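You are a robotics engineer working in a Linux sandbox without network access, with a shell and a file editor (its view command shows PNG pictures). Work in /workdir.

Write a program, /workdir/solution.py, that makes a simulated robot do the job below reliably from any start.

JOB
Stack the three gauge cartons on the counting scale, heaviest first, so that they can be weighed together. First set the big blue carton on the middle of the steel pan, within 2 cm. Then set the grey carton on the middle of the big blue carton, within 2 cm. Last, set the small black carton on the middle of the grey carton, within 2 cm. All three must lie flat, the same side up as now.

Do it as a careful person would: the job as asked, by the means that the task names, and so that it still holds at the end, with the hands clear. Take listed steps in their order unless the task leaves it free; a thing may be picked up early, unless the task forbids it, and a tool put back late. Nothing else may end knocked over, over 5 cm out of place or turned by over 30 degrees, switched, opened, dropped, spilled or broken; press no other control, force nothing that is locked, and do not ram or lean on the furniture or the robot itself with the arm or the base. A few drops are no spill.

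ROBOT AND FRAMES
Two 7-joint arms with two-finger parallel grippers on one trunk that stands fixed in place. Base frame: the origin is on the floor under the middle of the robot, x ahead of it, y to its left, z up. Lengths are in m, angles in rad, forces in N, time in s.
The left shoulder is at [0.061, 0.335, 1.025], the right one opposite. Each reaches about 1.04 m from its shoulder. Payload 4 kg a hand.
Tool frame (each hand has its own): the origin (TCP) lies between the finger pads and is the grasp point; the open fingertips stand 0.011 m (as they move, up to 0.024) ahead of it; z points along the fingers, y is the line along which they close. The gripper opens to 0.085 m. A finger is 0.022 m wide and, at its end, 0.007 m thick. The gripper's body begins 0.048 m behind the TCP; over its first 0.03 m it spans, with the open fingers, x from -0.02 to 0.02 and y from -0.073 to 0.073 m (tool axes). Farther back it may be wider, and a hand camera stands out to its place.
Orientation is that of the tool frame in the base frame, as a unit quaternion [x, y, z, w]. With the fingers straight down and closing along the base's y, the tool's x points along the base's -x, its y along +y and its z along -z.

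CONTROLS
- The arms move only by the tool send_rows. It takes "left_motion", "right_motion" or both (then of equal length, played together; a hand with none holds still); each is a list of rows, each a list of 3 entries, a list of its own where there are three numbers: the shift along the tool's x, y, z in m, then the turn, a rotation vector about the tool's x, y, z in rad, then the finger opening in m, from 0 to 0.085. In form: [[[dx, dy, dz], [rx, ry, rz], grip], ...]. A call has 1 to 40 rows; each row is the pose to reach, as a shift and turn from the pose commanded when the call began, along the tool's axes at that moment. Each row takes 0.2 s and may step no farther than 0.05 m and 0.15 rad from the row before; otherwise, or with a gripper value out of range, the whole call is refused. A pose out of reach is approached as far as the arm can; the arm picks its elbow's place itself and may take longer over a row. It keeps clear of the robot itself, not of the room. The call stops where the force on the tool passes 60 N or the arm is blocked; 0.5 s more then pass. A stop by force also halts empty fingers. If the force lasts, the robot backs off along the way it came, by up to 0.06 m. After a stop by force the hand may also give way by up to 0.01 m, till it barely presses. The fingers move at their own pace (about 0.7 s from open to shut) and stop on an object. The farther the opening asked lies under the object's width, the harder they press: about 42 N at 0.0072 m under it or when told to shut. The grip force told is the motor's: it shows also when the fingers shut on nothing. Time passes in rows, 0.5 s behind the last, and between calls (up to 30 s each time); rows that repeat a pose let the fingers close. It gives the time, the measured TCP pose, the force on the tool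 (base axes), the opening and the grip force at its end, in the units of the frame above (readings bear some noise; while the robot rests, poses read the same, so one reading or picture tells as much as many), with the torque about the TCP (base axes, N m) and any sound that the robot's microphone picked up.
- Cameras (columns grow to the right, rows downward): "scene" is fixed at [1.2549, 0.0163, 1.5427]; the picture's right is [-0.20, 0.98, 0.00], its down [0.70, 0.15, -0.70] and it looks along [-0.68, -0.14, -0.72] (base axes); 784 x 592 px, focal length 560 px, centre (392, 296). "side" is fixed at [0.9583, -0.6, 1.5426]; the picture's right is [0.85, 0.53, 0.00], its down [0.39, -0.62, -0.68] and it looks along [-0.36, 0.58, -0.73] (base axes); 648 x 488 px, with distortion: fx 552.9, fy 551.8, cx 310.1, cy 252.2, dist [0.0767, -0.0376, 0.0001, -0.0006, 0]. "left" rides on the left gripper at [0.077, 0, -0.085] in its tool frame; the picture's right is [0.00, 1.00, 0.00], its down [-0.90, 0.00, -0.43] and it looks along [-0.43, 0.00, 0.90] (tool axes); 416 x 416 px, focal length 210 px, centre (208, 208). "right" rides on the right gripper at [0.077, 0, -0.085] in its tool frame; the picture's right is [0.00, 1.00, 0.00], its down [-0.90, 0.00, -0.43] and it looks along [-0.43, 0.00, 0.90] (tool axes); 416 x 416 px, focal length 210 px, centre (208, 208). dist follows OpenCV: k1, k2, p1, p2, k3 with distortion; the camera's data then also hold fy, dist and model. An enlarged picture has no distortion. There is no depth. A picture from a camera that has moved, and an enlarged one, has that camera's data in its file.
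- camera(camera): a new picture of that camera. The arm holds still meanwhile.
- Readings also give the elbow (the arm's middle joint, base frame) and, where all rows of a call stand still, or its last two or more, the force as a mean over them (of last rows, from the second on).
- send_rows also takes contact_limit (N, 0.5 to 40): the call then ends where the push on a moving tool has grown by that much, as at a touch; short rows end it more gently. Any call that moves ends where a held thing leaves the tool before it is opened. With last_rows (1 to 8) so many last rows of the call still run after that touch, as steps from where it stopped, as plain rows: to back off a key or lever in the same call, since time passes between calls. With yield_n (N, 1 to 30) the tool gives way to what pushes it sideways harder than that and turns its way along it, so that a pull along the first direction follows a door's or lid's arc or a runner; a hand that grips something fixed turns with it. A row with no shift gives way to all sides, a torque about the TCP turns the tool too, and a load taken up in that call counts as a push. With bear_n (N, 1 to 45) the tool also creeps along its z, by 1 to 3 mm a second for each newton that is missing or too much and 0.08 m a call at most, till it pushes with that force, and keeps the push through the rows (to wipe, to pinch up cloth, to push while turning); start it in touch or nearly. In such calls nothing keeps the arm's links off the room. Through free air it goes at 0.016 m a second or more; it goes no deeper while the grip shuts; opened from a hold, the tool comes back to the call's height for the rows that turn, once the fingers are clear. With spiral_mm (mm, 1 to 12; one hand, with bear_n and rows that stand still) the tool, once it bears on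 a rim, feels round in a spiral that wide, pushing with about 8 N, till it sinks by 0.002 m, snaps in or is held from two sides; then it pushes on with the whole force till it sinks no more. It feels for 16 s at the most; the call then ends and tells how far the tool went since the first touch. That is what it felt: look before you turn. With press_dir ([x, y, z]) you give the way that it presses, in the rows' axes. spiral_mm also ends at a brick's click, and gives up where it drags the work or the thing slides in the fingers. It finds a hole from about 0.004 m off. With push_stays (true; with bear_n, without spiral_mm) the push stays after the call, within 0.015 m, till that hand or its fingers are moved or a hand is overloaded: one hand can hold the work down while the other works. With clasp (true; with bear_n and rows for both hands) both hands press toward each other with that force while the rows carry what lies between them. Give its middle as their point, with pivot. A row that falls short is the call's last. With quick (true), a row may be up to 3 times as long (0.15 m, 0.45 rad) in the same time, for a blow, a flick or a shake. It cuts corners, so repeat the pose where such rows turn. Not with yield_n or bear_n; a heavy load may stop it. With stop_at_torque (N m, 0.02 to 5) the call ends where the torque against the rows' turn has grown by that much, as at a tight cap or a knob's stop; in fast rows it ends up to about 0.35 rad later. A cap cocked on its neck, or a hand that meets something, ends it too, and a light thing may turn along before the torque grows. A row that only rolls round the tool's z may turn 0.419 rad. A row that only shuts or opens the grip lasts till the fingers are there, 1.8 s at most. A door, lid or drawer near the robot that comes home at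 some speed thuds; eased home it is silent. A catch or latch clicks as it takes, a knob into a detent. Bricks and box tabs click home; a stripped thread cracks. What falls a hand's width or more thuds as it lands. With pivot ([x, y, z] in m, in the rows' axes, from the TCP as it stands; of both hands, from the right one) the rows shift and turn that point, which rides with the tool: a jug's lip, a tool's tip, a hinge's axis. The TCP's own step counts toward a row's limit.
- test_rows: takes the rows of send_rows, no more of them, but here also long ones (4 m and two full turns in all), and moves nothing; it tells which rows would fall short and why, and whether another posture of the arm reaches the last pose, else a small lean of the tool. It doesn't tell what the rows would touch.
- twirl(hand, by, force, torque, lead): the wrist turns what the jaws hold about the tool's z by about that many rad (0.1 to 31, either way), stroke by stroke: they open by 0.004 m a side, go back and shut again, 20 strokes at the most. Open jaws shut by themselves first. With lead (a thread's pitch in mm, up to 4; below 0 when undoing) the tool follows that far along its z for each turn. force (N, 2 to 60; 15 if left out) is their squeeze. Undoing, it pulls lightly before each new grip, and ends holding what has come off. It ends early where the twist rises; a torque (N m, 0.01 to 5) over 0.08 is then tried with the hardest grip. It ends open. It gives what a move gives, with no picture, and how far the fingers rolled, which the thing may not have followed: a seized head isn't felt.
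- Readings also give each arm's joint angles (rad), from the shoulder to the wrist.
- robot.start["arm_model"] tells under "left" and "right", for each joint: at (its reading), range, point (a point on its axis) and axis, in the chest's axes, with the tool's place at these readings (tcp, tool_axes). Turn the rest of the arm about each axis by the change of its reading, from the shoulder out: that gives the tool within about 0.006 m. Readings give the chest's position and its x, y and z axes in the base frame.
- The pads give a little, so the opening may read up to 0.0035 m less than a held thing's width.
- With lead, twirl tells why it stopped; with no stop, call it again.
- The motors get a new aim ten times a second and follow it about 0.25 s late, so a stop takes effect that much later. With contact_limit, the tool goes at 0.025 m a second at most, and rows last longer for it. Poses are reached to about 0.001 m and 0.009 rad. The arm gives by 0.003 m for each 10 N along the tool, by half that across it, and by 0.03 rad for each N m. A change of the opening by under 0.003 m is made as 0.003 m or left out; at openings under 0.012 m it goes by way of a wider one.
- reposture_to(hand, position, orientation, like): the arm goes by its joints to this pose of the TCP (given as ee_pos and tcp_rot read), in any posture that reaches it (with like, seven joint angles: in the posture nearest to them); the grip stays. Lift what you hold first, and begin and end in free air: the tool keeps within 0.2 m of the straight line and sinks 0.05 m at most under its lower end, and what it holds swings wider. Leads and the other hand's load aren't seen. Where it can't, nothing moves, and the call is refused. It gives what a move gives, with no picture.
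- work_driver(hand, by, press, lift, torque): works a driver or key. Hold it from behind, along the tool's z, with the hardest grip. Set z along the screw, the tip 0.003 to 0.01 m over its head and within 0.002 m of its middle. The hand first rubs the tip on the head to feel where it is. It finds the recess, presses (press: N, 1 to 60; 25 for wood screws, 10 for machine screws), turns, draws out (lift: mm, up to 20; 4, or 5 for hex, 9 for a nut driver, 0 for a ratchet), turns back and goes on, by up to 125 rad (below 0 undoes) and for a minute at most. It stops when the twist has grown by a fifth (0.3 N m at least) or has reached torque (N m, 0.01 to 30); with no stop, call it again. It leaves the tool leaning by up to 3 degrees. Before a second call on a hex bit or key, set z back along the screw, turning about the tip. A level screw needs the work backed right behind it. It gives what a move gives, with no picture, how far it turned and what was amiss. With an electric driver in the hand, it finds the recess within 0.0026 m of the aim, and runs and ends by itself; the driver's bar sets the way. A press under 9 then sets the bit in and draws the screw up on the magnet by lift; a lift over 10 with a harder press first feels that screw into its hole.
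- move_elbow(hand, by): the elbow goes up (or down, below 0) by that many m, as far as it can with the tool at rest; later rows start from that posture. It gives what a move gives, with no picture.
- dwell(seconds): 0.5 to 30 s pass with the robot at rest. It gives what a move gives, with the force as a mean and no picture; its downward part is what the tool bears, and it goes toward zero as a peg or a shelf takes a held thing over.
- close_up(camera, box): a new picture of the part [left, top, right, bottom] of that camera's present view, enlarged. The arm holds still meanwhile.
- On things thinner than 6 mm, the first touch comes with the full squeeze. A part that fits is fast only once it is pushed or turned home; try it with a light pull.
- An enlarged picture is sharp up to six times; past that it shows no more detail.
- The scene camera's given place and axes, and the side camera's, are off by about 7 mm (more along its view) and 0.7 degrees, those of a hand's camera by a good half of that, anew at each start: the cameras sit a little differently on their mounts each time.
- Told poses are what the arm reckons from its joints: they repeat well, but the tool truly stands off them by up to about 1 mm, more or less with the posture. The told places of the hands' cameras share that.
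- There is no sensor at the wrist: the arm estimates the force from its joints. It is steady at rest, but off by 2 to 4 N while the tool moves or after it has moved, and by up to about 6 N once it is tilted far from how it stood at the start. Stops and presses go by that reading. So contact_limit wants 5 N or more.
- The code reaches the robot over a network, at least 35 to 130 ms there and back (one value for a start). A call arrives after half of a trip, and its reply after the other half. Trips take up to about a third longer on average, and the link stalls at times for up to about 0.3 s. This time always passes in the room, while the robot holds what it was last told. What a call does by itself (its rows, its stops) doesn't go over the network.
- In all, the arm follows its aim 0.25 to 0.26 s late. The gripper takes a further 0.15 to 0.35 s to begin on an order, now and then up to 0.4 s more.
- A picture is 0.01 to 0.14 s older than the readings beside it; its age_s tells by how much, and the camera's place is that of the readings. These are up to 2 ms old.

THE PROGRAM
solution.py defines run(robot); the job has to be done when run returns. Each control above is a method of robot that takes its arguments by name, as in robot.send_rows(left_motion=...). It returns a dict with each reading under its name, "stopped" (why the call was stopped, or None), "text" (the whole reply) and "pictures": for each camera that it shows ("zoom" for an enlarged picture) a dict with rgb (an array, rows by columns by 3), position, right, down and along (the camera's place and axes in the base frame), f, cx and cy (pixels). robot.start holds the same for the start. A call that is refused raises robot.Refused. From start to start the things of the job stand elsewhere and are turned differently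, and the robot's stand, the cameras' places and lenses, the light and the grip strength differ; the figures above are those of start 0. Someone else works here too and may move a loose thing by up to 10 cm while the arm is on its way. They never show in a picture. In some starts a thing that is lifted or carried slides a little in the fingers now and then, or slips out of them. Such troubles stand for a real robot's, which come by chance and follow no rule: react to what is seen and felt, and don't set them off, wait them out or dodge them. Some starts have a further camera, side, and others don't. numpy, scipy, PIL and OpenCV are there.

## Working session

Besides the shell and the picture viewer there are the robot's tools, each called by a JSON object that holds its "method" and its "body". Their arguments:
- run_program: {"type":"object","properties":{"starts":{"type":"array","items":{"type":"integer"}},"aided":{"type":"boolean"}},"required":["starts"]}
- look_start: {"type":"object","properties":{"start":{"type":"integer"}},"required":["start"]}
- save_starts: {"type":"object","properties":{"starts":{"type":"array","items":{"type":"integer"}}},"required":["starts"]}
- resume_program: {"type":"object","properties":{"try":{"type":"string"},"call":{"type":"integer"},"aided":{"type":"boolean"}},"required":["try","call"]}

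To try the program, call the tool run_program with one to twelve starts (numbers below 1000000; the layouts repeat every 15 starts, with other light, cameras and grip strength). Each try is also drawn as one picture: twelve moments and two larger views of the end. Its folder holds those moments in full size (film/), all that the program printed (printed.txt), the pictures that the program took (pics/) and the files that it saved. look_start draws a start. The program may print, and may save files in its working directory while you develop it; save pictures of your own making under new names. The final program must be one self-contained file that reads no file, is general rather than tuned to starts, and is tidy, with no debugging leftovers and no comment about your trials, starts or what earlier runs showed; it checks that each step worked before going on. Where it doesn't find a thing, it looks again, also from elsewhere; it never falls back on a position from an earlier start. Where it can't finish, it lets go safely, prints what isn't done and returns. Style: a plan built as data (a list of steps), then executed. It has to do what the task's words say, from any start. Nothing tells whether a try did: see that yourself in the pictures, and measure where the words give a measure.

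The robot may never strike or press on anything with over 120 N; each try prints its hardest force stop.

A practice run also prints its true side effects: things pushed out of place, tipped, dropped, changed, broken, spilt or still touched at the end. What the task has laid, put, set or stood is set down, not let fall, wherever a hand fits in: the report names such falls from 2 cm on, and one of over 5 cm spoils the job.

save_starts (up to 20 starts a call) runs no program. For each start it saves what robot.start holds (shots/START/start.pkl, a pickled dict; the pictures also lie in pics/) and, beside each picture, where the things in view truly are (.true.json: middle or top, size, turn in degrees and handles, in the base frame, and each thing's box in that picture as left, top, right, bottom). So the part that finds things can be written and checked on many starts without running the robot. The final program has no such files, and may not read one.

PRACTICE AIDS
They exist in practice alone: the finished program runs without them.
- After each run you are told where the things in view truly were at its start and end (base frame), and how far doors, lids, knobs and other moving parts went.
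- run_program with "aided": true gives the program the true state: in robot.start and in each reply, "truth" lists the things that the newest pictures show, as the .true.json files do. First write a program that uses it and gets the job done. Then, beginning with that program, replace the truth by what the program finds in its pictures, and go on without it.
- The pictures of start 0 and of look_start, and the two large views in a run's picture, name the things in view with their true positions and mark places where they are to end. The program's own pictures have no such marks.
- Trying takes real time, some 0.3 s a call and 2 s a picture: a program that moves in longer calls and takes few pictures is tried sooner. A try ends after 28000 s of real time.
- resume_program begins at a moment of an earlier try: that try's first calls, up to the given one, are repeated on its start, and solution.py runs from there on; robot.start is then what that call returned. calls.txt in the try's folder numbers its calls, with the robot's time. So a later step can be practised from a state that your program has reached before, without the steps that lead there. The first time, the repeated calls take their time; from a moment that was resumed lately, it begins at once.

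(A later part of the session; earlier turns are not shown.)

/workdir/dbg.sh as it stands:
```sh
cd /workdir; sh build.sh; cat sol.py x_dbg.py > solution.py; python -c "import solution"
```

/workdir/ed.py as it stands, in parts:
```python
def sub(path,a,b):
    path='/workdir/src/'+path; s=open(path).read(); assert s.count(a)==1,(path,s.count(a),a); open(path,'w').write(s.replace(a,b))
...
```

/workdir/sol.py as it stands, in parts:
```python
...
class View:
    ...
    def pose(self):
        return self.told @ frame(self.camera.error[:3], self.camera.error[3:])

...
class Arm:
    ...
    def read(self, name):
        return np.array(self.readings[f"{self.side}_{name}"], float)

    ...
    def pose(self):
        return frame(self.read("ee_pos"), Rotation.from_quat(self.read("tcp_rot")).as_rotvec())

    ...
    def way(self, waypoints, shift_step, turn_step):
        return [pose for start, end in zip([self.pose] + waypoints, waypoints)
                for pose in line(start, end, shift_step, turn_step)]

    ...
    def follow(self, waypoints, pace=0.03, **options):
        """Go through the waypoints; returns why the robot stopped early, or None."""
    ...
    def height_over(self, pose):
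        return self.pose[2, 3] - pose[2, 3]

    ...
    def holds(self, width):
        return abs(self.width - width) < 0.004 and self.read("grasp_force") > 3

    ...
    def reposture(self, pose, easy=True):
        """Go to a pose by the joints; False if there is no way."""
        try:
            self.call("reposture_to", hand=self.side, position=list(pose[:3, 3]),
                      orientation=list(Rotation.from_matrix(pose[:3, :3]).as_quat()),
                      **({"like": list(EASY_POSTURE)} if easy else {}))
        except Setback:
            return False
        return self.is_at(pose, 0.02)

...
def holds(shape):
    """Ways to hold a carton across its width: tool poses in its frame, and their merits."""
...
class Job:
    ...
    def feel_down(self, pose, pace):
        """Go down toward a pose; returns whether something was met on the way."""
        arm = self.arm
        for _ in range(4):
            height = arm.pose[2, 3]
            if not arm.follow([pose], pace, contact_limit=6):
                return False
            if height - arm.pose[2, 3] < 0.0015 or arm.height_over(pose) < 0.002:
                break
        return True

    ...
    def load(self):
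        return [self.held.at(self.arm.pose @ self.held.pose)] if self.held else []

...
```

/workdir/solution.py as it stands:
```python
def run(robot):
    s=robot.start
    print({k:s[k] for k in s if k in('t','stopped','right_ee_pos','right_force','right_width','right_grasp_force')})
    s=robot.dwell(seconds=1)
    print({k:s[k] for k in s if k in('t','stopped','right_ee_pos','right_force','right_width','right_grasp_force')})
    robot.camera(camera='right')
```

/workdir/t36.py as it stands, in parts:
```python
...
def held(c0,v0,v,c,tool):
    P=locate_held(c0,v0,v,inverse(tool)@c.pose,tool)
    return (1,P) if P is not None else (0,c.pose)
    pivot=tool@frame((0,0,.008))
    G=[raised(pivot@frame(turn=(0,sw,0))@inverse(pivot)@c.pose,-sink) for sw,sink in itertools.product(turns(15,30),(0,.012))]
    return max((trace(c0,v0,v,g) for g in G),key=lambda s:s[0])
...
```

```bash
cd /workdir; cp good_v2.py solution.py; for r in 016_start9 016_start0 016_start1 013_start106 013_start116; do echo == $r; grep -v "pic#" runs/$r/dbg.txt | grep -B4 -A9 -E "thud|row 11 \(right hand\): the held" | grep -E "send|PICK|PUT|measure|check" | cut -c1-120; done; grep -n "" runs/018_start210/calls.txt | sed -n 44,84p | awk '{printf "%s:%s:%s ",$1,$2,substr($4,1,4)}'
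```

```text
== 016_start9
  measure blue [558.1 -60.6 845.4] yaw-45 err[0.5 1.3 0.9] tilt 0/0
    send l t170 [556.4 -61.3 839.3] w 0.0696 g 17.3 f [3.2, -0.6, 0.2] 
    send l t172 [557.1 -61.2 873.4] w 0.0696 g 17.0 f [2.7, 1.8, -4.1] 
    send l t174 [556.7 -61.8 953.7] w 0.0648 g 0.0 f [2.7, 0.8, 0.0] stopped in row 4 (left hand): the held thing left t
  !move: the left arm did not arrive (stopped in row 4 (left hand): the held thing left the tool; the commanded pose is 
  !pick: the left arm did not arrive (stopped in row 4 (left hand): the held thing left the tool; the commanded pose is 
  measure blue [557.3 -62.1 845.5] yaw-45 err[0.3 1.8 1. ] tilt 0/0
  measure grey [ 697.  -167.8  834.5] yaw-46 err[-2.2 -0.6  0.5] tilt 0/0
PICK blue left tilt44 [ 0.  -1.5 -5.6] w2.82 open0.085 out[0. 0. 0.] goal[847.7  98.5 933.5] cpu35
  measure blue [557.3 -61.7 845.5] yaw-45 err[-0.   2.1  1. ] tilt 0/0
    send l t184 [556.1 -62.5 839. ] w 0.0849 g 0.1 f [1.2, 1.7, 1.9] 
== 016_start0
    send r t271 [846.2  26.1 965.8] w 0.0496 g 23.8 f [-0.9, 0.1, -1.0] 
    send r t273 [ 846.2   26.1 1000. ] w 0.0496 g 23.9 f [-1.7, 1.5, -2.3] 
    send r t274 [846.3  25.9 999.7] w 0.0496 g 23.8 f [-1.9, 1.3, -2.2] 
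PUT_DOWN [509.6 -99.8 836.2] cpu50
    send r t277 [602.1 -63.7 974.2] w 0.0452 g 0.1 f [-2.4, 1.3, 0.9] stopped in row 11 (right hand): the held thing lef
  !move: the right arm did not arrive (stopped in row 11 (right hand): the held thing left the tool; the commanded pose 
  !put_down: the right arm did not arrive (stopped in row 11 (right hand): the held thing left the tool; the commanded p
  measure blue [849.9  27.7 935.3] yaw-45 err[0.8 0.6 2.8] tilt 0/0
  measure grey NONE
  measure grey [654.8 -51.7 906.5] yaw-73 err[ 0.3 -1.1  2.5] tilt 0/1
  measure grey [656.1 -51.4 905.3] yaw-73 err[0.3 0.5 1.3] tilt 0/1
  measure blue [849.9  27.  935.3] yaw-47 err[1.3 0.2 2.8] tilt 0/0
PICK grey right tilt40 [ 0.  -6.1  3.2] w2.89 open0.065 out[0. 0. 0.] goal[849.9  27.  969.3] cpu53
== 016_start1
  measure grey [ 375.4 -440.5  833.2] yaw-91 err[ 0.5 -0.6 -0.8] tilt 0/0
    send r t201 [ 372.9 -440.5  831.4] w 0.0496 g 21.7 f [0.4, 0.8, -2.0] 
    send r t203 [ 373.5 -440.9  865.4] w 0.0496 g 22.1 f [-0.9, 0.7, -5.1] 
    send r t205 [ 372.8 -441.9  988.8] w 0.0449 g 0.0 f [-0.3, 2.6, 0.1] stopped in row 7 (right hand): the held thing l
  !move: the right arm did not arrive (stopped in row 7 (right hand): the held thing left the tool; the commanded pose i
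  !pick: the right arm did not arrive (stopped in row 7 (right hand): the held thing left the tool; the commanded pose i
  measure grey [ 377.  -447.2  833.2] yaw-88 err[ 1.2 -0.  -0.8] tilt 0/0
PICK grey right tilt12 [ 0.  -1.7 -2.1] w2.97 open0.065 out[0. 0. 0.] goal[ 669.1 -531.3  966.2] cpu37
  measure grey [ 376.5 -446.9  833.2] yaw-88 err[ 0.8 -0.5 -0.8] tilt 0/0
    send r t216 [ 375.  -446.7  831.6] w 0.0655 g 0.0 f [-0.1, 1.5, 0.4] 
== 013_start106
  measure grey [ 375.2 -441.7  833.3] yaw-91 err[ 1.8 -0.7 -0.7] tilt 0/0
    send r t252 [ 379.4 -441.8  832.7] w 0.0499 g 19.3 f [-0.9, -1.5, 1.7] 
    send r t254 [ 379.1 -442.2  866. ] w 0.0499 g 18.8 f [-0.7, -1.0, -3.7] 
    send r t256 [ 379.9 -441.7  991.4] w 0.0499 g 19.1 f [-1.2, -0.9, -1.7] 
    send r t258 [ 400.3 -448.6  993.2] w 0.0449 g 0.1 f [-1.2, -0.6, -0.3] stopped in row 7 (right hand): the held thing
  !move: the right arm did not arrive (stopped in row 7 (right hand): the held thing left the tool; the commanded pose i
  measure grey [ 386.8 -437.9  833.4] yaw-70 err[ 0.8 -0.5 -0.6] tilt 0/0
PICK grey right tilt-24 [ 0.   3.3 -1.3] w3.02 open0.065 out[0. 0. 0.] goal[ 668.5 -529.9  966.4] cpu49
== 013_start116
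  measure black [ 781.  -210.8  821.4] yaw-45 err[2.  0.9 1.4] tilt 2/0
    send r t181 [ 776.4 -215.3  830.7] w 0.0484 g 18.0 f [2.8, -2.0, -1.2] 
    send r t183 [ 776.6 -214.8  864.4] w 0.0484 g 17.5 f [2.1, 0.1, -2.4] 
    send r t185 [ 776.8 -215.1  974.3] w 0.0445 g 0.1 f [2.0, -1.4, -2.3] stopped in row 6 (right hand): the held thing 
  !move: the right arm did not arrive (stopped in row 6 (right hand): the held thing left the tool; the commanded pose i
  !pick: the right arm did not arrive (stopped in row 6 (right hand): the held thing left the tool; the commanded pose i
  measure black [ 794.8 -219.3  821.5] yaw-47 err[2.8 1.2 1.5] tilt 4/0
    send r t202 [ 794.6 -219.2  849. ] w 0.0199 g 0.0 f [2.4, -0.9, 1.0] stopped in row 10 (right hand): the force on th
    send r t203 [ 794.4 -219.2  848.9] w 0.0199 g 0.4 f [1.2, -0.8, 1.7] stopped in row 5 (right hand): the force on the
44:44:74.6:send 45:45:76.0:send 46:46:76.1:test 47:47:78.2:send 48:48:78.3:came 49:49:78.9:test 50:50:80.7:send 51:51:80.8:test 52:52:80.8:came 53:53:82.4:send 54:54:82.5:test 55:55:84.1:send 56:56:84.1:came 57:57:85.1:test 58:58:86.7:send 59:59:86.7:came 60:60:87.6:test 61:61:89.3:send 62:62:89.4:test 63:63:89.4:came 64:64:90.3:send 65:65:92.7:send 66:66:92.7:came 67:67:94.0:send 68:68:95.5:send 69:69:97.0:send 70:70:97.1:test 71:71:99.4:send 72:72:100.8:send 73:73:100.8:test 74:74:103.0:send 75:75:103.0:came 76:76:103.8:test 77:77:105.6:send 78:78:105.7:came 79:79:106.4:test 80:80:108.1:send 81:81:108.2:test 82:82:108.2:came 83:83:109.2:send 84:84:111.4:send 
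```

```bash
cd /workdir; for n in 001 002 003 004 005 006 007 008 009 010 011 012 013 014; do d=$(ls -d runs/${n}_* | head -1); echo "$n n=$(ls -d runs/${n}_* | wc -l) $(grep -hE '^SQUEEZE' $d/solution.py | cut -c1-30) slips=$(cat runs/${n}_*/dbg.txt 2>/dev/null| grep -c 'send.*left the tool') gmax=$(cat runs/${n}_*/dbg.txt runs/${n}_*/printed.txt 2>/dev/null | grep -oE ' g [0-9.]+' | awk '{if($2>m)m=$2}END{print m}')"; done; grep -h "check_hold" runs/01[4-9]_*/dbg.txt | python -c "
import sys,re
for l in sys.stdin:
    m=re.search(r'slide\[(.*)\]',l)
    if m:
        v=[float(x) for x in m[1].split()]
        if abs(v[2])>2.5 or abs(v[1])>2.5: print(l.split()[1],v)
"; ls *.py *.md 2>/dev/null | tr '\n' ' '
```

```text
001 n=0  slips=0 gmax=
002 n=1  slips=0 gmax=
003 n=1  slips=0 gmax=
004 n=4  slips=0 gmax=
005 n=6  slips=0 gmax=
006 n=1 SQUEEZE = 0.005         # how  slips=1 gmax=24.1
007 n=8 SQUEEZE = 0.005         # how  slips=0 gmax=23.8
008 n=1  slips=0 gmax=
009 n=1  slips=0 gmax=
010 n=8 SQUEEZE = 0.005         # how  slips=2 gmax=23.6
011 n=12 SQUEEZE = 0.005         # how  slips=1 gmax=22.1
012 n=12 SQUEEZE = 0.005         # how  slips=0 gmax=
013 n=5 SQUEEZE = 0.005         # how  slips=12 gmax=23.1
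014 n=12 SQUEEZE = 0.005         # how  slips=2 gmax=28.7
black [-0.1, -0.4, -6.2, 3.0, 0.0, 0.4]
black [-0.1, 0.5, -12.0, 2.6, -0.4, 0.4]
black [0.3, 0.0, -12.3, 3.0, -0.5, 0.5]
black [2.0, -0.0, -5.6, 1.6, -0.1, 0.8]
black [1.8, 0.1, -5.6, 2.0, -0.5, 0.9]
blue [2.3, -0.3, -5.5, -0.6, -0.0, -0.2]
blue [2.1, -0.2, -5.3, -0.7, -0.1, -0.3]
grey [0.2, -0.6, -3.9, -0.2, 0.5, -0.2]
grey [0.3, -0.4, -3.4, 0.3, 0.7, -0.3]
blue [1.6, 0.1, -2.9, 2.0, 0.5, -1.4]
blue [1.5, 0.0, -3.3, 2.0, 0.5, -1.2]
blue [0.7, -1.0, -6.4, 4.2, -0.2, -0.3]
blue [0.8, -1.1, -6.8, 4.2, -0.5, -0.2]
grey [0.3, -1.3, -2.8, 3.6, 0.5, -0.2]
grey [-0.0, -1.5, -7.7, 6.5, -0.1, -0.2]
grey [-0.1, -1.3, -8.4, 7.1, -0.1, -0.5]
blue [-0.2, -1.2, -9.9, 3.9, -0.1, -0.6]
blue [0.1, -1.0, -10.1, 4.1, -0.0, -0.4]
blue [0.7, 0.2, -4.4, -0.1, 0.8, -0.6]
blue [0.7, 0.2, -4.6, -0.1, 0.9, -0.7]
grey [-0.1, -0.7, -5.9, 2.9, 0.2, -0.7]
grey [0.6, -0.9, -6.2, 2.5, 0.6, -0.6]
blue [0.7, -0.5, -3.1, -0.7, 0.5, -0.1]
blue [0.8, -0.4, -3.2, -0.6, 0.6, -0.1]
dev.py drop_test.py ed.py good_v1.py good_v2.py ik.py rep.py sol.py sol_before_tidy.py solution.py t1.py t10.py t11.py t12.py t13.py t14.py t15.py t16.py t17.py t18.py t19.py t2.py t20.py t21.py t22.py t23.py t24.py t25.py t26.py t27.py t28.py t29.py t3.py t30.py t31.py t32.py t33.py t34.py t35.py t36.py t4.py t5.py t6.py t7.py t8.py t9.py tl.py truth.py v1.py x_cal.py x_dbg.py x_inj.py ls: cannot access 'runs/001_*': No such file or directory
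ls: cannot access 'runs/001_*': No such file or directory
grep: /solution.py: No such file or directory
```

```bash
cd /workdir; for n in 002 003 008 009; do d=$(ls -d runs/${n}_* | head -1); echo "== $d $(wc -l < $d/solution.py)"; tail -25 $d/solution.py | cut -c1-170; head -c 900 $d/printed.txt; done | head -120; python - <<'E'
import pickle,glob
for f in sorted(glob.glob('runs/019_start212/log.pkl')):
    L=pickle.load(open(f,'rb'))
    print([t for t in L[15]['truth'] if 'carton' in t['name']][:1])
E
```

```text
== runs/002_start2 38
    def go(h,p,R,g=.085,**k):
        r=robot.send_rows(**{h+'_motion':rows(h,np.array(p),R,g)},**k); st['r']=r
        q,Q=pose(h); print('go',h,np.round(p,3),'err',np.round(q-p,4),np.round(Rot.from_matrix(Q.T@R).as_rotvec(),4),r['stopped'],r[h+'_joint angles'],r[h+'_force'],list(
        return r
    def snap(c,box=None):
        r=robot.camera(camera=c) if box is None else robot.close_up(camera=c,box=box)
        log.append(r); return r
    T={t['name']+str(t.get('size',[0,0,0])[-1]):t for t in robot.start['truth']}
    print(robot.start['truth'])
    pan=[t for t in robot.start['truth'] if t['name']=='counting scale pan'][0]
    a=np.radians(pan['yaw']); U=np.array([np.cos(a),np.sin(a),0]); V=np.array([-np.sin(a),np.cos(a),0]); C=np.array(pan['top']); head=a+np.pi/2
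    r=go('left',[.35,.42,1.15],pose('left')[1]); print(r['text']); print(r.keys())
    R=toolR(head,np.radians(45))
    r=robot.test_rows(right_motion=rows('right',C-.3*V+[0,0,.17],R,.085,1,1)); print(r)
    try:
        r=robot.reposture_to(hand='right',position=list(C-.3*V+[0,0,.17]),orientation=list(Rot.from_matrix(R).as_quat())); st['r']=r; print(r['text'])
    except robot.Refused as e: print('refused',e)
    r=snap('right'); print(r['text']); print({k:(v.shape if k=='rgb' else v) for k,v in r['pictures']['right'].items()})
    r=snap('right',[0,0,416,416]); print(r['text']); print({k:(v.shape if k=='rgb' else v) for k,v in r['pictures']['zoom'].items()})
    r=snap('right',[104,104,312,312]); print({k:(v.shape if k=='rgb' else v) for k,v in r['pictures']['zoom'].items()})
    snap('scene'); snap('side')
    for u,v,z,dh,t in [(0,-.3,.07,0,45),(.15,-.3,.1,0,45),(.22,-.2,.1,.4,45),(.2,-.15,.2,.4,55),(0,-.12,.2,0,55),(-.14,-.3,.1,0,45),(-.14,-.3,.1,-.6,45),(0,-.35,.1,0,65)]
        go('right',C+u*U+v*V+[0,0,z],toolR(head+dh,np.radians(t)))
        snap('right',[0,0,416,416])
    pickle.dump(log,open('log.pkl','wb'))
[{'name': 'gauge carton', 'centre': [0.448, -0.098, 0.822], 'size': [0.07, 0.13, 0.045], 'yaw': -45.0, 'tilt': 0, 'foot_top_z': [0.8, 0.845]}, {'name': 'counting scale pan', 'top': [0.778, 0.099, 0.888], 'size': [0.22, 0.2], 'yaw': -45.0}, {'name': 'gauge carton', 'centre': [0.532, -0.156, 0.817], 'size': [0.05, 0.12, 0.034], 'yaw': -45.0, 'tilt': 0, 'foot_top_z': [0.8, 0.834]}, {'name': 'gauge carton', 'centre': [0.73, -0.24, 0.809], 'size': [0.049, 0.09, 0.018], 'yaw': -45.0, 'tilt': 0, 'foot_top_z': [0.8, 0.818]}, {'name': 'counting scale tare button', 'centre': [0.568, 0.016, 0.847], 'handles': [[0.565, 0.013, 0.847]], 'moves': 'slides', 'axis': [0.71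, 0.71, 0.0], 'now': -0.0, 'shut_open': [0.0, 0.003]}, {'name': 'counting scale one piece button', 'centre': [0.617, -0.033, 0.847], 'handles': [[0.614, -0.036, 0.847]], 'moves': 'slides', 'axis': [0.71, 0.71, 0.0], 'now': -0.0, 'shut_op== runs/003_start2 50
    a=np.radians(pan['yaw']); U=np.array([np.cos(a),np.sin(a),0]); V=np.array([-np.sin(a),np.cos(a),0]); C=np.array(pan['top']); head=a+np.pi/2
    go('left',[.35,.42,1.15],pose('left')[1])
    # gripper seen square on by the scene camera
    p=robot.start['pictures']['scene']; P=np.array([.62,-.12,1.0]); d=P-p['position']; d/=np.linalg.norm(d)
    y=np.cross(d,[0,0,1.]); y/=np.linalg.norm(y); x=-d; z=np.cross(x,y)
    if z[2]>0: y=-y; z=-z
    R=np.column_stack([x,y,z]); print(R)
    st['r']=robot.reposture_to(hand='right',position=list(P),orientation=list(Rot.from_matrix(R).as_quat()))
    for g in (.085,.06,.03,0.):
        go('right',P,R,g); zoom(f'front{g}','scene',P-.05*z,.1); snap(f'hand{g}','right')
    zoom('frontwide','scene',P-.1*z,.2)
    R2=R@Rot.from_rotvec([0,0,-np.pi/2]).as_matrix()
    go('right',P,R2,.06); zoom('side','scene',P-.05*z,.1); zoom('sidewide','scene',P-.1*z,.2)
    st['r']=robot.reposture_to(hand='right',position=list(C-.3*V+[0,0,.17]),orientation=list(Rot.from_matrix(toolR(head,.7)).as_quat()))
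    go('right',*pose('right'),.085)
    for t in robot.start['truth']:
        if t['name']=='gauge carton':
            c=np.array(t['centre']); h=t['size'][2]
            for k,dh in enumerate((0,.5,-.5)):
                R=toolR(head+dh,np.radians(35)); D=np.array([np.cos(head+dh),np.sin(head+dh),0])
                go('right',c+[0,0,.11]-.04*D,R); r=snap(f'c{h}_{k}','right')
                if k==0: snap(f'z{h}','right',[104,130,312,338])
    for k,(u,v,z,dh,t) in enumerate([(0,-.2,.1,0,40),(0,-.1,.15,0,40),(.2,-.25,.05,.6,50),(.25,-.2,.05,.9,55),(.1,-.33,.02,0,55),(-.1,-.33,.02,0,55)]):
        go('right',C+u*U+v*V+[0,0,z],toolR(head+dh,np.radians(t))); snap(f's{k}','right')
    pickle.dump(log,open('log.pkl','wb'))
go left [0.35 0.42 1.15] err [-0.0003  0.0001 -0.0004] None 0.0852
[[ 0.70497691  0.27426099  0.6540554 ]
 [ 0.20105714 -0.9616553   0.18653449]
 [ 0.68013498 -0.         -0.73308691]]
go right [ 0.62 -0.12  1.  ] err [ 0.0002  0.0003 -0.0001] None 0.0852
go right [ 0.62 -0.12  1.  ] err [ 0.0002 -0.0006  0.0006] None 0.06
go right [ 0.62 -0.12  1.  ] err [-0.001   0.0004 -0.0005] None 0.03
go right [ 0.62 -0.12  1.  ] err [ 0.0005 -0.0001 -0.0002] None 0.0
go right [ 0.62 -0.12  1.  ] err [-0.0001 -0.0001  0.0005] None 0.0604
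go right [ 0.566 -0.113  1.059] err [-0.0001  0.     -0.0014] None 0.0852
go right [ 0.42  -0.126  0.932] err [-0.0001 -0.0011  0.0009] None 0.0852
go right [ 0.437 -0.136  0.932] err [ 0.0007 -0.     -0.0005] None 0.0852
go right [ 0.41  -0.109  0.932] err [-0.0006  0.0003  0.0002] None 0.0852
go right [ 0.504 -0.184  0.927] err [ 0.0002 -0.0006  0.0005] None 0.08== runs/008_start7 9
def run(robot):
    print(robot.start['text'][:1500])
    for i in range(3):
        r=robot.dwell(seconds=1.0)
        print(r['t'],r['right_ee_pos'],r['right_tcp_rot'],r['right_joint angles'],r['right_elbow'],r['right_force'])
    print(robot.test_rows(right_motion=[[[0,0,0],[0,0,0],0.065]])['text'])
    r=robot.send_rows(right_motion=[[[0,0,0],[0,0,0],0.065]]*3)
    print(r['text'])
    print(robot.start.get('arm_model',{}).get('right',{}).get('range'))
t: 78.0
left_ee_pos: [0.3034, 0.4497, 1.1494]
left_tcp_rot: [0.0, 1.0, 0.0, 0.0]
left_force: [-0.2, -0.6, 2.0]
left_torque: [0.16, -0.14, 0.09]
left_width: 0.0851
left_grasp_force: 0.2
left_joint angles: [1.11, -0.417, 1.014, 1.648, 0.356, 1.716, 3.058]
left_elbow: [-0.0059, 0.482, 1.4121]
right_ee_pos: [0.915, 0.0961, 0.9429]
right_tcp_rot: [0.834, 0.297, 0.421, -0.2]
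right_force: [0.4, 0.5, -4.0]
right_torque: [-0.16, -0.34, -0.24]
right_width: 0.0699
right_grasp_force: 20.8
right_joint angles: [0.311, 1.3, -0.246, 0.351, -0.312, 0.642, 0.585]
right_elbow: [0.447, -0.2112, 1.1391]
right joints allow a turn about the tool's z of: [3.665, -2.618]
chest position: [0.0004, 0.0002, 1.0249]
chest axes: [[1.0, 0.0, -0.0001], [0.0, 1.0, 0.0], [0.0001, 0.0, 1.0]]
79.5 [0.915, 0.0949, 0.9427] [0.834, 0.297, 0.419, -0.2] [0.311, 1.3, -0.244, 0.349, -0.312, 0.648, 0.581] [0.447, -0.2112, 1.1391] [== runs/009_start7 15
import numpy as np
from scipy.spatial.transform import Rotation as Ro
def run(robot):
    def show(r,s):
        z=Ro.from_quat(r['right_tcp_rot']).as_matrix()[:,2]; w=np.array(r['right_ee_pos'])-.3095*z-[.061,-.335,1.025]
        print(s,r['t'],r['right_ee_pos'],'tilt %.1f span %.4f'%(np.degrees(np.arccos(-z[2])),np.linalg.norm(w)),r['right_joint angles'],r['right_force'],r['stopped'])
    r=robot.start; show(r,'start')
    for i in range(4):
        rows=[[[0,0,-0.01],[0,0,0],0.065]]*2
        print(robot.test_rows(right_motion=rows)['text'])
        r=robot.send_rows(right_motion=rows); show(r,'back')
    for i in range(7):
        rows=[[[0.004,0,0.007],[0,0,0],0.065]]*2
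        print(robot.test_rows(right_motion=rows)['text'])
        r=robot.send_rows(right_motion=rows); show(r,'fwd')
start 78.0 [0.915, 0.0961, 0.9429] tilt 55.5 span 0.7247 [0.311, 1.3, -0.246, 0.351, -0.312, 0.642, 0.585] [0.4, 0.5, -4.0] None
every row is in reach
back 79.6 [0.9087, 0.0892, 0.9426] tilt 55.0 span 0.7181 [0.295, 1.262, -0.258, 0.435, -0.318, 0.609, 0.6] [0.1, -0.7, -4.0] stopped in row 2 (right hand): the arm was blocked; the commanded pose is now the measured one
every row is in reach
back 81.5 [0.9029, 0.083, 0.9469] tilt 54.8 span 0.7122 [0.279, 1.227, -0.271, 0.503, -0.321, 0.586, 0.614] [0.7, -1.0, -5.0] None
every row is in reach
back 82.6 [0.8959, 0.077, 0.946] tilt 54.4 span 0.7055 [0.264, 1.196, -0.284, 0.576, -0.326, 0.557, 0.632] [0.9, 0.0, -5.3] None
every row is in reach
back 83.8 [0.891, 0.0717, 0.9545] tilt 54.6 span 0.6995 [0.25, 1.162, -0.297, 0.63, -0.33, 0.536, 0.644] [0.3, -0.2, -5.6] None
[{'name': 'gauge carton', 'centre': [0.448, -0.098, 0.822], 'size': [0.07, 0.13, 0.045], 'yaw': -45.0, 'tilt': 0, 'foot_top_z': [0.8, 0.845]}]
```

```bash
cd /workdir; cat ed.py; python - <<'E'
import re
f='src/f_job.py'; s=open(f).read()
a='''        """Go down toward a pose; returns whether something was met on the way."""
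        arm = self.arm
        for _ in range(4):
            height = arm.pose[2, 3]
            if not arm.follow([pose], pace, contact_limit=6):
                return False
'''
b='''        """Go down toward a pose; returns whether something stopped the hand or held it up."""
        arm = self.arm
        for _ in range(4):
            height = arm.pose[2, 3]
            if not arm.follow([pose], pace, contact_limit=6):
                return arm.height_over(pose) > 0.005
'''
assert a in s; s=s.replace(a,b)
a='''            except Setback:
                if not self.arm.holds(self.held.shape.width):
'''
b='''            except Setback as trouble:
                print(f"set the {self.held.name} carton back on the bench: {trouble}")
                if not self.arm.holds(self.held.shape.width):
'''
assert a in s; s=s.replace(a,b)
open(f,'w').write(s)
E
cat > build.sh <<'E'
python - <<'P'
import glob,re
s=''.join(open(f).read() for f in sorted(glob.glob('/workdir/src/[a-y]_*.py')))
open('/workdir/sol.py','w').write(re.sub(r'\n+(# -{20,})',r'\n\n\n\1',s).rstrip('\n')+'\n')
P
E
sh dbg.sh; sed -i 's/^SQUEEZE = 0.005 /SQUEEZE = 0.008 /' solution.py; grep -n ^SQUEEZE solution.py
```

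```text
def sub(path,a,b):
    path='/workdir/src/'+path; s=open(path).read(); assert s.count(a)==1,(path,s.count(a),a); open(path,'w').write(s.replace(a,b))
def between(path,a,b,new):
    path='/workdir/src/'+path; s=open(path).read(); assert s.count(a)==1,(path,s.count(a),a); i=s.index(a); j=s.index(b,i+1) if b else len(s); open(path,'w').write(s[:i]+new+s[j:])
1092:SQUEEZE = 0.008         # how far under a carton's width the fingers are asked to close
```

{"method": "run_program", "body": {"starts": [106,116,13,142,210,212,217,220], "aided": true}}

```text
start 106: the program ran to its end; ended at 302 s after 196 calls; force stops 0; side effects: none; picture: runs/026_start106/film.png
truly, at the start (base frame, m): gauge carton middle [0.374, -0.367, 0.822], turned -90.0 degrees; counting scale pan top [0.67, -0.53, 0.888], turned -90.0 degrees; gauge carton middle [0.376, -0.44, 0.817], turned -90.0 degrees; gauge carton middle [0.566, -0.719, 0.809], turned -90.0 degrees; counting scale tare button middle [0.463, -0.44, 0.847], slid to -0.0 (shut 0.0, open 0.003); counting scale one piece button middle [0.463, -0.51, 0.847], slid to -0.0 (shut 0.0, open 0.003); counting scale power switch middle [0.455, -0.61, 0.845], turned to 0.0 degrees (shut 0.0, open 70.0)
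truly, at the end (base frame, m): gauge carton middle [0.665, -0.53, 0.909], turned -89.0 degrees; counting scale pan top [0.67, -0.53, 0.887], turned -90.0 degrees; gauge carton middle [0.669, -0.531, 0.949], turned -89.0 degrees; gauge carton middle [0.668, -0.531, 0.975], turned -90.0 degrees; counting scale tare button middle [0.463, -0.44, 0.847], slid to -0.0 (shut 0.0, open 0.003); counting scale one piece button middle [0.463, -0.51, 0.847], slid to -0.0 (shut 0.0, open 0.003); counting scale power switch middle [0.455, -0.61, 0.845], turned to 0.0 degrees (shut 0.0, open 70.0)
truly, parts that move: counting scale tare button slides from 0 (shut) to 3 (open) mm: -0 at the start, -0 to -0 on the way, -0 at the end; counting scale one piece button slides from 0 (shut) to 3 (open) mm: -0 at the start, -0 to -0 on the way, -0 at the end; counting scale power switch turns from 0 (shut) to 70 (open) degrees: 0 at the start, 0 to 0 on the way, 0 at the end; scale pan slides from -2 (shut) to 6 (open) mm: -0 at the start, -0 to 1.7 on the way, 1.2 at the end; first sorting bench top drawer slides from 0 (shut) to 380 (open) mm: 0 at the start, 0 to 0 on the way, 0 at the end; first sorting bench middle drawer slides from 0 (shut) to 380 (open) mm: 0 at the start, 0 to 0 on the way, 0 at the end
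set the blue carton on the pan: the blue carton is no longer where it was
set the blue carton on the pan: the right arm did not arrive (stopped in row 6 (right hand): the held thing left the tool; the commanded pose is now the measured one)
set the blue carton on the pan: the right arm has no way there
set the grey carton on the blue one: the right arm did not arrive (stopped in row 6 (right hand): the held thing left the tool; the commanded pose is now the measured one)

start 116: the program ran to its end; ended at 205 s after 133 calls; force stops 0; side effects: none; picture: runs/026_start116/film.png
truly, at the start (base frame, m): gauge carton middle [0.537, -0.086, 0.822], turned -45.0 degrees; counting scale pan top [0.813, 0.064, 0.888], turned -45.0 degrees; gauge carton middle [0.542, -0.198, 0.817], turned -45.0 degrees; gauge carton middle [0.779, -0.21, 0.811], turned -45.0 degrees; counting scale tare button middle [0.603, -0.019, 0.847], slid to -0.0 (shut 0.0, open 0.003); counting scale one piece button middle [0.653, -0.069, 0.847], slid to -0.0 (shut 0.0, open 0.003); counting scale power switch middle [0.718, -0.145, 0.845], turned to 0.0 degrees (shut 0.0, open 70.0)
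truly, at the end (base frame, m): gauge carton middle [0.81, 0.06, 0.909], turned -43.0 degrees; counting scale pan top [0.813, 0.064, 0.887], turned -45.0 degrees; gauge carton middle [0.814, 0.063, 0.949], turned -44.0 degrees; gauge carton middle [0.813, 0.062, 0.975], turned -44.0 degrees
truly, parts that move: counting scale tare button slides from 0 (shut) to 3 (open) mm: -0 at the start, -0 to -0 on the way, -0 at the end; counting scale one piece button slides from 0 (shut) to 3 (open) mm: -0 at the start, -0 to -0 on the way, -0 at the end; counting scale power switch turns from 0 (shut) to 70 (open) degrees: 0 at the start, 0 to 0 on the way, 0 at the end; scale pan slides from -2 (shut) to 6 (open) mm: -0 at the start, -0 to 1.6 on the way, 1.2 at the end; first sorting bench top drawer slides from 0 (shut) to 380 (open) mm: 0 at the start, 0 to 0 on the way, 0 at the end; first sorting bench middle drawer slides from 0 (shut) to 380 (open) mm: 0 at the start, 0 to 0 on the way, 0 at the end

start 13: the program ran to its end; ended at 251 s after 171 calls; force stops 0; side effects: none; picture: runs/026_start13/film.png
truly, at the start (base frame, m): gauge carton middle [0.544, 0.01, 0.822], turned -45.0 degrees; counting scale pan top [0.849, 0.099, 0.888], turned -45.0 degrees; gauge carton middle [0.644, -0.073, 0.817], turned -45.0 degrees; gauge carton middle [0.682, -0.228, 0.809], turned -45.0 degrees; counting scale one piece button middle [0.688, -0.033, 0.847], slid to -0.0 (shut 0.0, open 0.003); counting scale power switch middle [0.753, -0.11, 0.845], turned to 0.0 degrees (shut 0.0, open 70.0); counting scale tare button middle [0.639, 0.016, 0.847], slid to -0.0 (shut 0.0, open 0.003); large hex nut middle [0.781, -0.253, 0.812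], turned -70.0 degrees; large hex nut middle [0.818, -0.287, 0.812], turned -62.0 degrees; large hex nut middle [0.829, -0.202, 0.812], turned -63.0 degrees
truly, at the end (base frame, m): gauge carton middle [0.844, 0.096, 0.909], turned -59.0 degrees; counting scale pan top [0.849, 0.099, 0.887], turned -45.0 degrees; gauge carton middle [0.848, 0.098, 0.949], turned -59.0 degrees; gauge carton middle [0.845, 0.1, 0.975], turned -60.0 degrees
truly, parts that move: counting scale one piece button slides from 0 (shut) to 3 (open) mm: -0 at the start, -0 to -0 on the way, -0 at the end; counting scale power switch turns from 0 (shut) to 70 (open) degrees: 0 at the start, 0 to 0 on the way, 0 at the end; counting scale tare button slides from 0 (shut) to 3 (open) mm: -0 at the start, -0 to -0 on the way, -0 at the end; scale pan slides from -2 (shut) to 6 (open) mm: -0 at the start, -0 to 1.6 on the way, 1.2 at the end; first sorting bench top drawer slides from 0 (shut) to 380 (open) mm: 0 at the start, 0 to 0 on the way, 0 at the end; first sorting bench middle drawer slides from 0 (shut) to 380 (open) mm: 0 at the start, 0 to 0 on the way, 0 at the end
set the blue carton on the pan: the left arm did not arrive (stopped in row 4 (left hand): the held thing left the tool; the commanded pose is now the measured one)

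start 142: the program ran to its end; ended at 325 s after 207 calls; force stops 0; side effects: none; picture: runs/026_start142/film.png
truly, at the start (base frame, m): gauge carton middle [0.619, 0.049, 0.822], turned -45.0 degrees; counting scale pan top [0.919, 0.099, 0.888], turned -45.0 degrees; gauge carton middle [0.66, -0.07, 0.817], turned -45.0 degrees; gauge carton middle [0.791, -0.237, 0.809], turned -45.0 degrees; counting scale tare button middle [0.709, 0.017, 0.847], slid to -0.0 (shut 0.0, open 0.003); counting scale one piece button middle [0.759, -0.033, 0.847], slid to -0.0 (shut 0.0, open 0.003)
truly, at the end (base frame, m): gauge carton middle [0.915, 0.102, 0.909], turned -95.0 degrees; counting scale pan top [0.919, 0.099, 0.887], turned -45.0 degrees; gauge carton middle [0.918, 0.1, 0.949], turned -95.0 degrees; gauge carton middle [0.916, 0.101, 0.975], turned -96.0 degrees
truly, parts that move: counting scale tare button slides from 0 (shut) to 3 (open) mm: -0 at the start, -0 to -0 on the way, -0 at the end; counting scale one piece button slides from 0 (shut) to 3 (open) mm: -0 at the start, -0 to -0 on the way, -0 at the end; counting scale power switch turns from 0 (shut) to 70 (open) degrees: 0 at the start, 0 to 0 on the way, 0 at the end; scale pan slides from -2 (shut) to 6 (open) mm: -0 at the start, -0 to 1.6 on the way, 1.2 at the end; first sorting bench top drawer slides from 0 (shut) to 380 (open) mm: 0 at the start, 0 to 0 on the way, 0 at the end
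set the grey carton on the blue one: the left arm did not arrive (stopped in row 6 (left hand): the held thing left the tool; the commanded pose is now the measured one)
set the black carton on the grey one: the black carton is no longer where it was

start 210: the program ran to its end; ended at 177 s after 115 calls; force stops 0; side effects: none; picture: runs/026_start210/film.png
truly, at the start (base frame, m): gauge carton middle [0.525, -0.098, 0.822], turned -45.0 degrees; counting scale pan top [0.849, 0.028, 0.888], turned -45.0 degrees; gauge carton middle [0.631, -0.182, 0.817], turned -45.0 degrees; gauge carton middle [0.701, -0.373, 0.809], turned -45.0 degrees; counting scale tare button middle [0.639, -0.054, 0.847], slid to -0.0 (shut 0.0, open 0.003); counting scale one piece button middle [0.688, -0.104, 0.847], slid to -0.0 (shut 0.0, open 0.003)
truly, at the end (base frame, m): gauge carton middle [0.844, 0.023, 0.909], turned -44.0 degrees; counting scale pan top [0.849, 0.028, 0.887], turned -45.0 degrees; gauge carton middle [0.848, 0.026, 0.949], turned -44.0 degrees; gauge carton middle [0.847, 0.025, 0.975], turned -44.0 degrees
truly, parts that move: counting scale tare button slides from 0 (shut) to 3 (open) mm: -0 at the start, -0 to -0 on the way, -0 at the end; counting scale one piece button slides from 0 (shut) to 3 (open) mm: -0 at the start, -0 to -0 on the way, -0 at the end; counting scale power switch turns from 0 (shut) to 70 (open) degrees: 0 at the start, 0 to 0 on the way, 0 at the end; scale pan slides from -2 (shut) to 6 (open) mm: -0 at the start, -0 to 1.7 on the way, 1.2 at the end; first sorting bench top drawer slides from 0 (shut) to 380 (open) mm: 0 at the start, 0 to 0 on the way, 0 at the end; first sorting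 bench middle drawer slides from 0 (shut) to 380 (open) mm: 0 at the start, 0 to 0 on the way, 0 at the end

start 212: the program ran to its end; ended at 215 s after 133 calls; force stops 0; side effects: none; picture: runs/026_start212/film.png
truly, at the start (base frame, m): gauge carton middle [0.448, -0.098, 0.822], turned -45.0 degrees; counting scale pan top [0.778, 0.099, 0.888], turned -45.0 degrees; gauge carton middle [0.532, -0.155, 0.817], turned -45.0 degrees; gauge carton middle [0.731, -0.239, 0.809], turned -45.0 degrees; counting scale tare button middle [0.568, 0.016, 0.847], slid to -0.0 (shut 0.0, open 0.003); counting scale one piece button middle [0.617, -0.033, 0.847], slid to -0.0 (shut 0.0, open 0.003); counting scale power switch middle [0.682, -0.109, 0.845], turned to 0.0 degrees (shut 0.0, open 70.0)
truly, at the end (base frame, m): gauge carton middle [0.775, 0.093, 0.909], turned -43.0 degrees; counting scale pan top [0.778, 0.099, 0.887], turned -45.0 degrees; gauge carton middle [0.779, 0.096, 0.949], turned -42.0 degrees; gauge carton middle [0.778, 0.095, 0.975], turned -43.0 degrees
truly, parts that move: counting scale tare button slides from 0 (shut) to 3 (open) mm: -0 at the start, -0 to -0 on the way, -0 at the end; counting scale one piece button slides from 0 (shut) to 3 (open) mm: -0 at the start, -0 to -0 on the way, -0 at the end; counting scale power switch turns from 0 (shut) to 70 (open) degrees: 0 at the start, 0 to 0 on the way, 0 at the end; scale pan slides from -2 (shut) to 6 (open) mm: -0 at the start, -0 to 1.6 on the way, 1.2 at the end; first sorting bench top drawer slides from 0 (shut) to 380 (open) mm: 0 at the start, 0 to 0 on the way, 0 at the end; first sorting bench middle drawer slides from 0 (shut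) to 380 (open) mm: 0 at the start, 0 to 0 on the way, 0 at the end
set the blue carton on the pan: the blue carton is no longer where it was

start 217: the program ran to its end; ended at 242 s after 154 calls; force stops 0; side effects: none; picture: runs/026_start217/film.png
truly, at the start (base frame, m): gauge carton middle [0.619, 0.049, 0.822], turned -45.0 degrees; counting scale pan top [0.919, 0.099, 0.888], turned -45.0 degrees; gauge carton middle [0.66, -0.071, 0.817], turned -45.0 degrees; gauge carton middle [0.791, -0.238, 0.809], turned -45.0 degrees; counting scale tare button middle [0.709, 0.016, 0.847], slid to -0.0 (shut 0.0, open 0.003)
truly, at the end (base frame, m): gauge carton middle [0.913, 0.1, 0.909], turned -84.0 degrees; counting scale pan top [0.919, 0.099, 0.887], turned -45.0 degrees; gauge carton middle [0.918, 0.101, 0.949], turned -83.0 degrees; gauge carton middle [0.915, 0.1, 0.975], turned -84.0 degrees
truly, parts that move: counting scale tare button slides from 0 (shut) to 3 (open) mm: -0 at the start, -0 to -0 on the way, -0 at the end; counting scale one piece button slides from 0 (shut) to 3 (open) mm: -0 at the start, -0 to -0 on the way, -0 at the end; counting scale power switch turns from 0 (shut) to 70 (open) degrees: 0 at the start, 0 to 0 on the way, 0 at the end; scale pan slides from -2 (shut) to 6 (open) mm: -0 at the start, -0 to 1.6 on the way, 1.2 at the end; first sorting bench top drawer slides from 0 (shut) to 380 (open) mm: 0 at the start, 0 to 0 on the way, 0 at the end

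start 220: the program ran to its end; ended at 280 s after 183 calls; force stops 0; side effects: none; picture: runs/026_start220/film.png
truly, at the start (base frame, m): gauge carton middle [0.51, 0.11, 0.822], turned -45.0 degrees; counting scale pan top [0.848, 0.17, 0.888], turned -45.0 degrees; gauge carton middle [0.546, -0.042, 0.817], turned -45.0 degrees; gauge carton middle [0.688, -0.09, 0.809], turned -45.0 degrees; counting scale tare button middle [0.638, 0.087, 0.847], slid to -0.0 (shut 0.0, open 0.003); counting scale one piece button middle [0.688, 0.038, 0.847], slid to -0.0 (shut 0.0, open 0.003)
truly, at the end (base frame, m): gauge carton middle [0.844, 0.168, 0.909], turned -49.0 degrees; counting scale pan top [0.848, 0.17, 0.887], turned -45.0 degrees; gauge carton middle [0.849, 0.171, 0.949], turned -48.0 degrees; gauge carton middle [0.847, 0.171, 0.975], turned -49.0 degrees
truly, parts that move: counting scale tare button slides from 0 (shut) to 3 (open) mm: -0 at the start, -0 to -0 on the way, -0 at the end; counting scale one piece button slides from 0 (shut) to 3 (open) mm: -0 at the start, -0 to -0 on the way, -0 at the end; counting scale power switch turns from 0 (shut) to 70 (open) degrees: 0 at the start, 0 to 0 on the way, 0 at the end; scale pan slides from -2 (shut) to 6 (open) mm: -0 at the start, -0 to 1.6 on the way, 1.2 at the end; first sorting bench top drawer slides from 0 (shut) to 380 (open) mm: 0 at the start, 0 to 0 on the way, 0 at the end
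set the grey carton on the blue one: the left arm did not arrive (stopped in row 6 (left hand): the held thing left the tool; the commanded pose is now the measured one)
set the grey carton on the blue one: the grey carton is no longer where it was
```

```bash
cd /workdir; cat > grips.py <<'E'
import glob,re,sys
for f in sorted(glob.glob(f'runs/{sys.argv[1]}_*/dbg.txt')):
    out=[];cur=None
    for l in open(f):
        if l.startswith('PICK'):
            cur=[l.split()[1][:3]]; out.append(cur)
        m=re.search(r'\] w ([\d.]+) g ([\d.]+)',l)
        if m and cur is not None:
            g=float(m[2])
            if g>3 and len(cur)==1: cur.append(f'{g:.0f}N')
            if 'left the' in l: cur.append('SLIP z%s'%re.findall(r'[\d.]+',l.split('[')[1])[2]+(' thud' if 'thud' in l else ''))
        m=re.search(r'slide\[(.*)\]',l)
        if m:
            v=[float(x) for x in m[1].split()]
            if abs(v[2])>2.5 and not any('slid' in c for c in cur): cur.append(f'slid{v[2]}')
    print(f[5:18],' | '.join(' '.join(map(str,c)) for c in out))
E
python grips.py 026; grep -v "pic#" runs/026_start106/dbg.txt | sed -n 8,45p | cut -c1-200
```

```text
026_start106/ blu | blu 26N SLIP z871.8 | blu 32N slid-7.9 | blu 26N slid-5.4 | gre 33N SLIP z865.4 | gre 33N | bla 30N
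026_start116/ blu 36N | gre 37N slid-5.4 | bla 29N
026_start13/d blu 24N SLIP z952.9 | blu 24N slid-5.0 | gre 27N | bla 24N slid-7.4
026_start142/ blu 36N slid-4.1 | gre 41N SLIP z962.5 thud | gre 41N slid-5.2 | bla 38N slid-7.1 | bla | bla 33N slid-3.7
026_start210/ blu 30N slid-5.6 | gre 31N | bla 31N
026_start212/ blu | blu 26N slid-6.0 | gre 26N | bla 26N slid-5.9
026_start217/ blu 28N | gre 28N | bla 27N slid-4.8
026_start220/ blu 25N | gre 25N SLIP z997.5 thud | gre | gre 25N | bla 25N slid-3.3
  inspect True [ 668.8 -531.2  887.8] [  5.1   0.7   6.   -1.2 -10.3  -7.3]
FIND blue cpu31
  measure blue [ 378.8 -369.7  844.9] yaw-91 err[2.7 0.8 0.4] tilt 0/0
  measure grey [ 376.  -440.3  833.9] yaw-91 err[ 0.3 -0.  -0.1] tilt 0/0
PICK blue right tilt12 [ 0.  -1.4  9.3] w2.28 open0.085 out[0. 0. 0.] goal[ 668.8 -531.2  932.8] cpu32
    repo r t83 [ 377.9 -369.8 1158.2] w 0.085 g 0.0 f [1.5, -0.5, -1.7] 
  reposture True [-1.7  0.4 -2.1  1.6  0.4  1.5 -0.4]
  measure blue NONE
  !pick: the blue carton is no longer where it was
RECOVER  cpu32
FIND blue cpu32
  measure blue NONE
  measure blue [ 331.3 -341.   845. ] yaw-90 err[2.  0.3 0.5] tilt 0/0
  measure blue [ 331.3 -341.3  844.9] yaw-90 err[2.2 0.3 0.4] tilt 0/0
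  measure grey [ 376.6 -440.4  833.8] yaw-90 err[ 0.4  0.6 -0.2] tilt 0/0
PICK blue right tilt-4 [ 0.   0.2 -7.9] w2.94 open0.085 out[0. 0. 0.] goal[ 668.8 -531.2  932.8] cpu34
  measure blue [ 331.1 -340.4  844.9] yaw-90 err[1.4 0.  0.4] tilt 0/0
    send r t102 [ 331.3 -340.2  837.5] w 0.085 g 0.1 f [0.3, -1.1, 1.9] 
  feel_down False 0.5
  measure blue [ 331.2 -340.5  844.9] yaw-90 err[1.5 0.2 0.4] tilt 0/0
    send r t104 [ 331.3 -339.9  837.9] w 0.069 g 26.1 f [0.2, -0.7, 0.6] 
    send r t106 [ 331.5 -340.   871.8] w 0.0628 g 0.0 f [0.4, -0.1, -0.8] stopped in row 6 (right hand): the held thing left the tool; the commanded pose is now the
  !move: the right arm did not arrive (stopped in row 6 (right hand): the held thing left the tool; the commanded pose is now the measured one)
  !pick: the right arm did not arrive (stopped in row 6 (right hand): the held thing left the tool; the commanded pose is now the measured one)
RECOVER  cpu34
FIND blue cpu34
  measure blue [ 330.4 -342.7  844.9] yaw-90 err[ 2.7 -0.6  0.4] tilt 0/0
  measure grey [ 376.6 -440.3  833.8] yaw-90 err[ 0.2  0.6 -0.2] tilt 0/0
PICK blue right tilt-4 [ 0.   0.2 -7.9] w2.94 open0.085 out[0. 0. 0.] goal[ 668.8 -531.2  932.8] cpu35
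  measure blue [ 331.2 -342.   844.9] yaw-90 err[2.  0.2 0.4] tilt 0/0
    send r t123 [ 332.3 -341.8  837.4] w 0.085 g 0.0 f [1.8, 0.4, 2.7] 
  feel_down False 0.4
  measure blue [ 331.5 -341.8  845. ] yaw-90 err[1.8 0.5 0.5] tilt 0/0
    send r t125 [ 332.3 -341.4  837.9] w 0.0686 g 32.3 f [1.9, 2.4, 5.2] 
    send r t127 [ 332.  -342.2  871.5] w 0.0686 g 31.6 f [-0.1, -1.1, -3.4] 
    send r t128 [ 331.9 -341.6  950.2] w 0.0686 g 32.5 f [-0.4, -0.1, -5.6] 
PUT_DOWN [ 668.8 -531.2  932.8] cpu35
    TEST right hand would fall short: row 4, 5 (row 4: joint 7 at its end (1 is at the shoulder); short by 0.005 m and 0.0 rad; another posture of the arm reaches the last pose)
```

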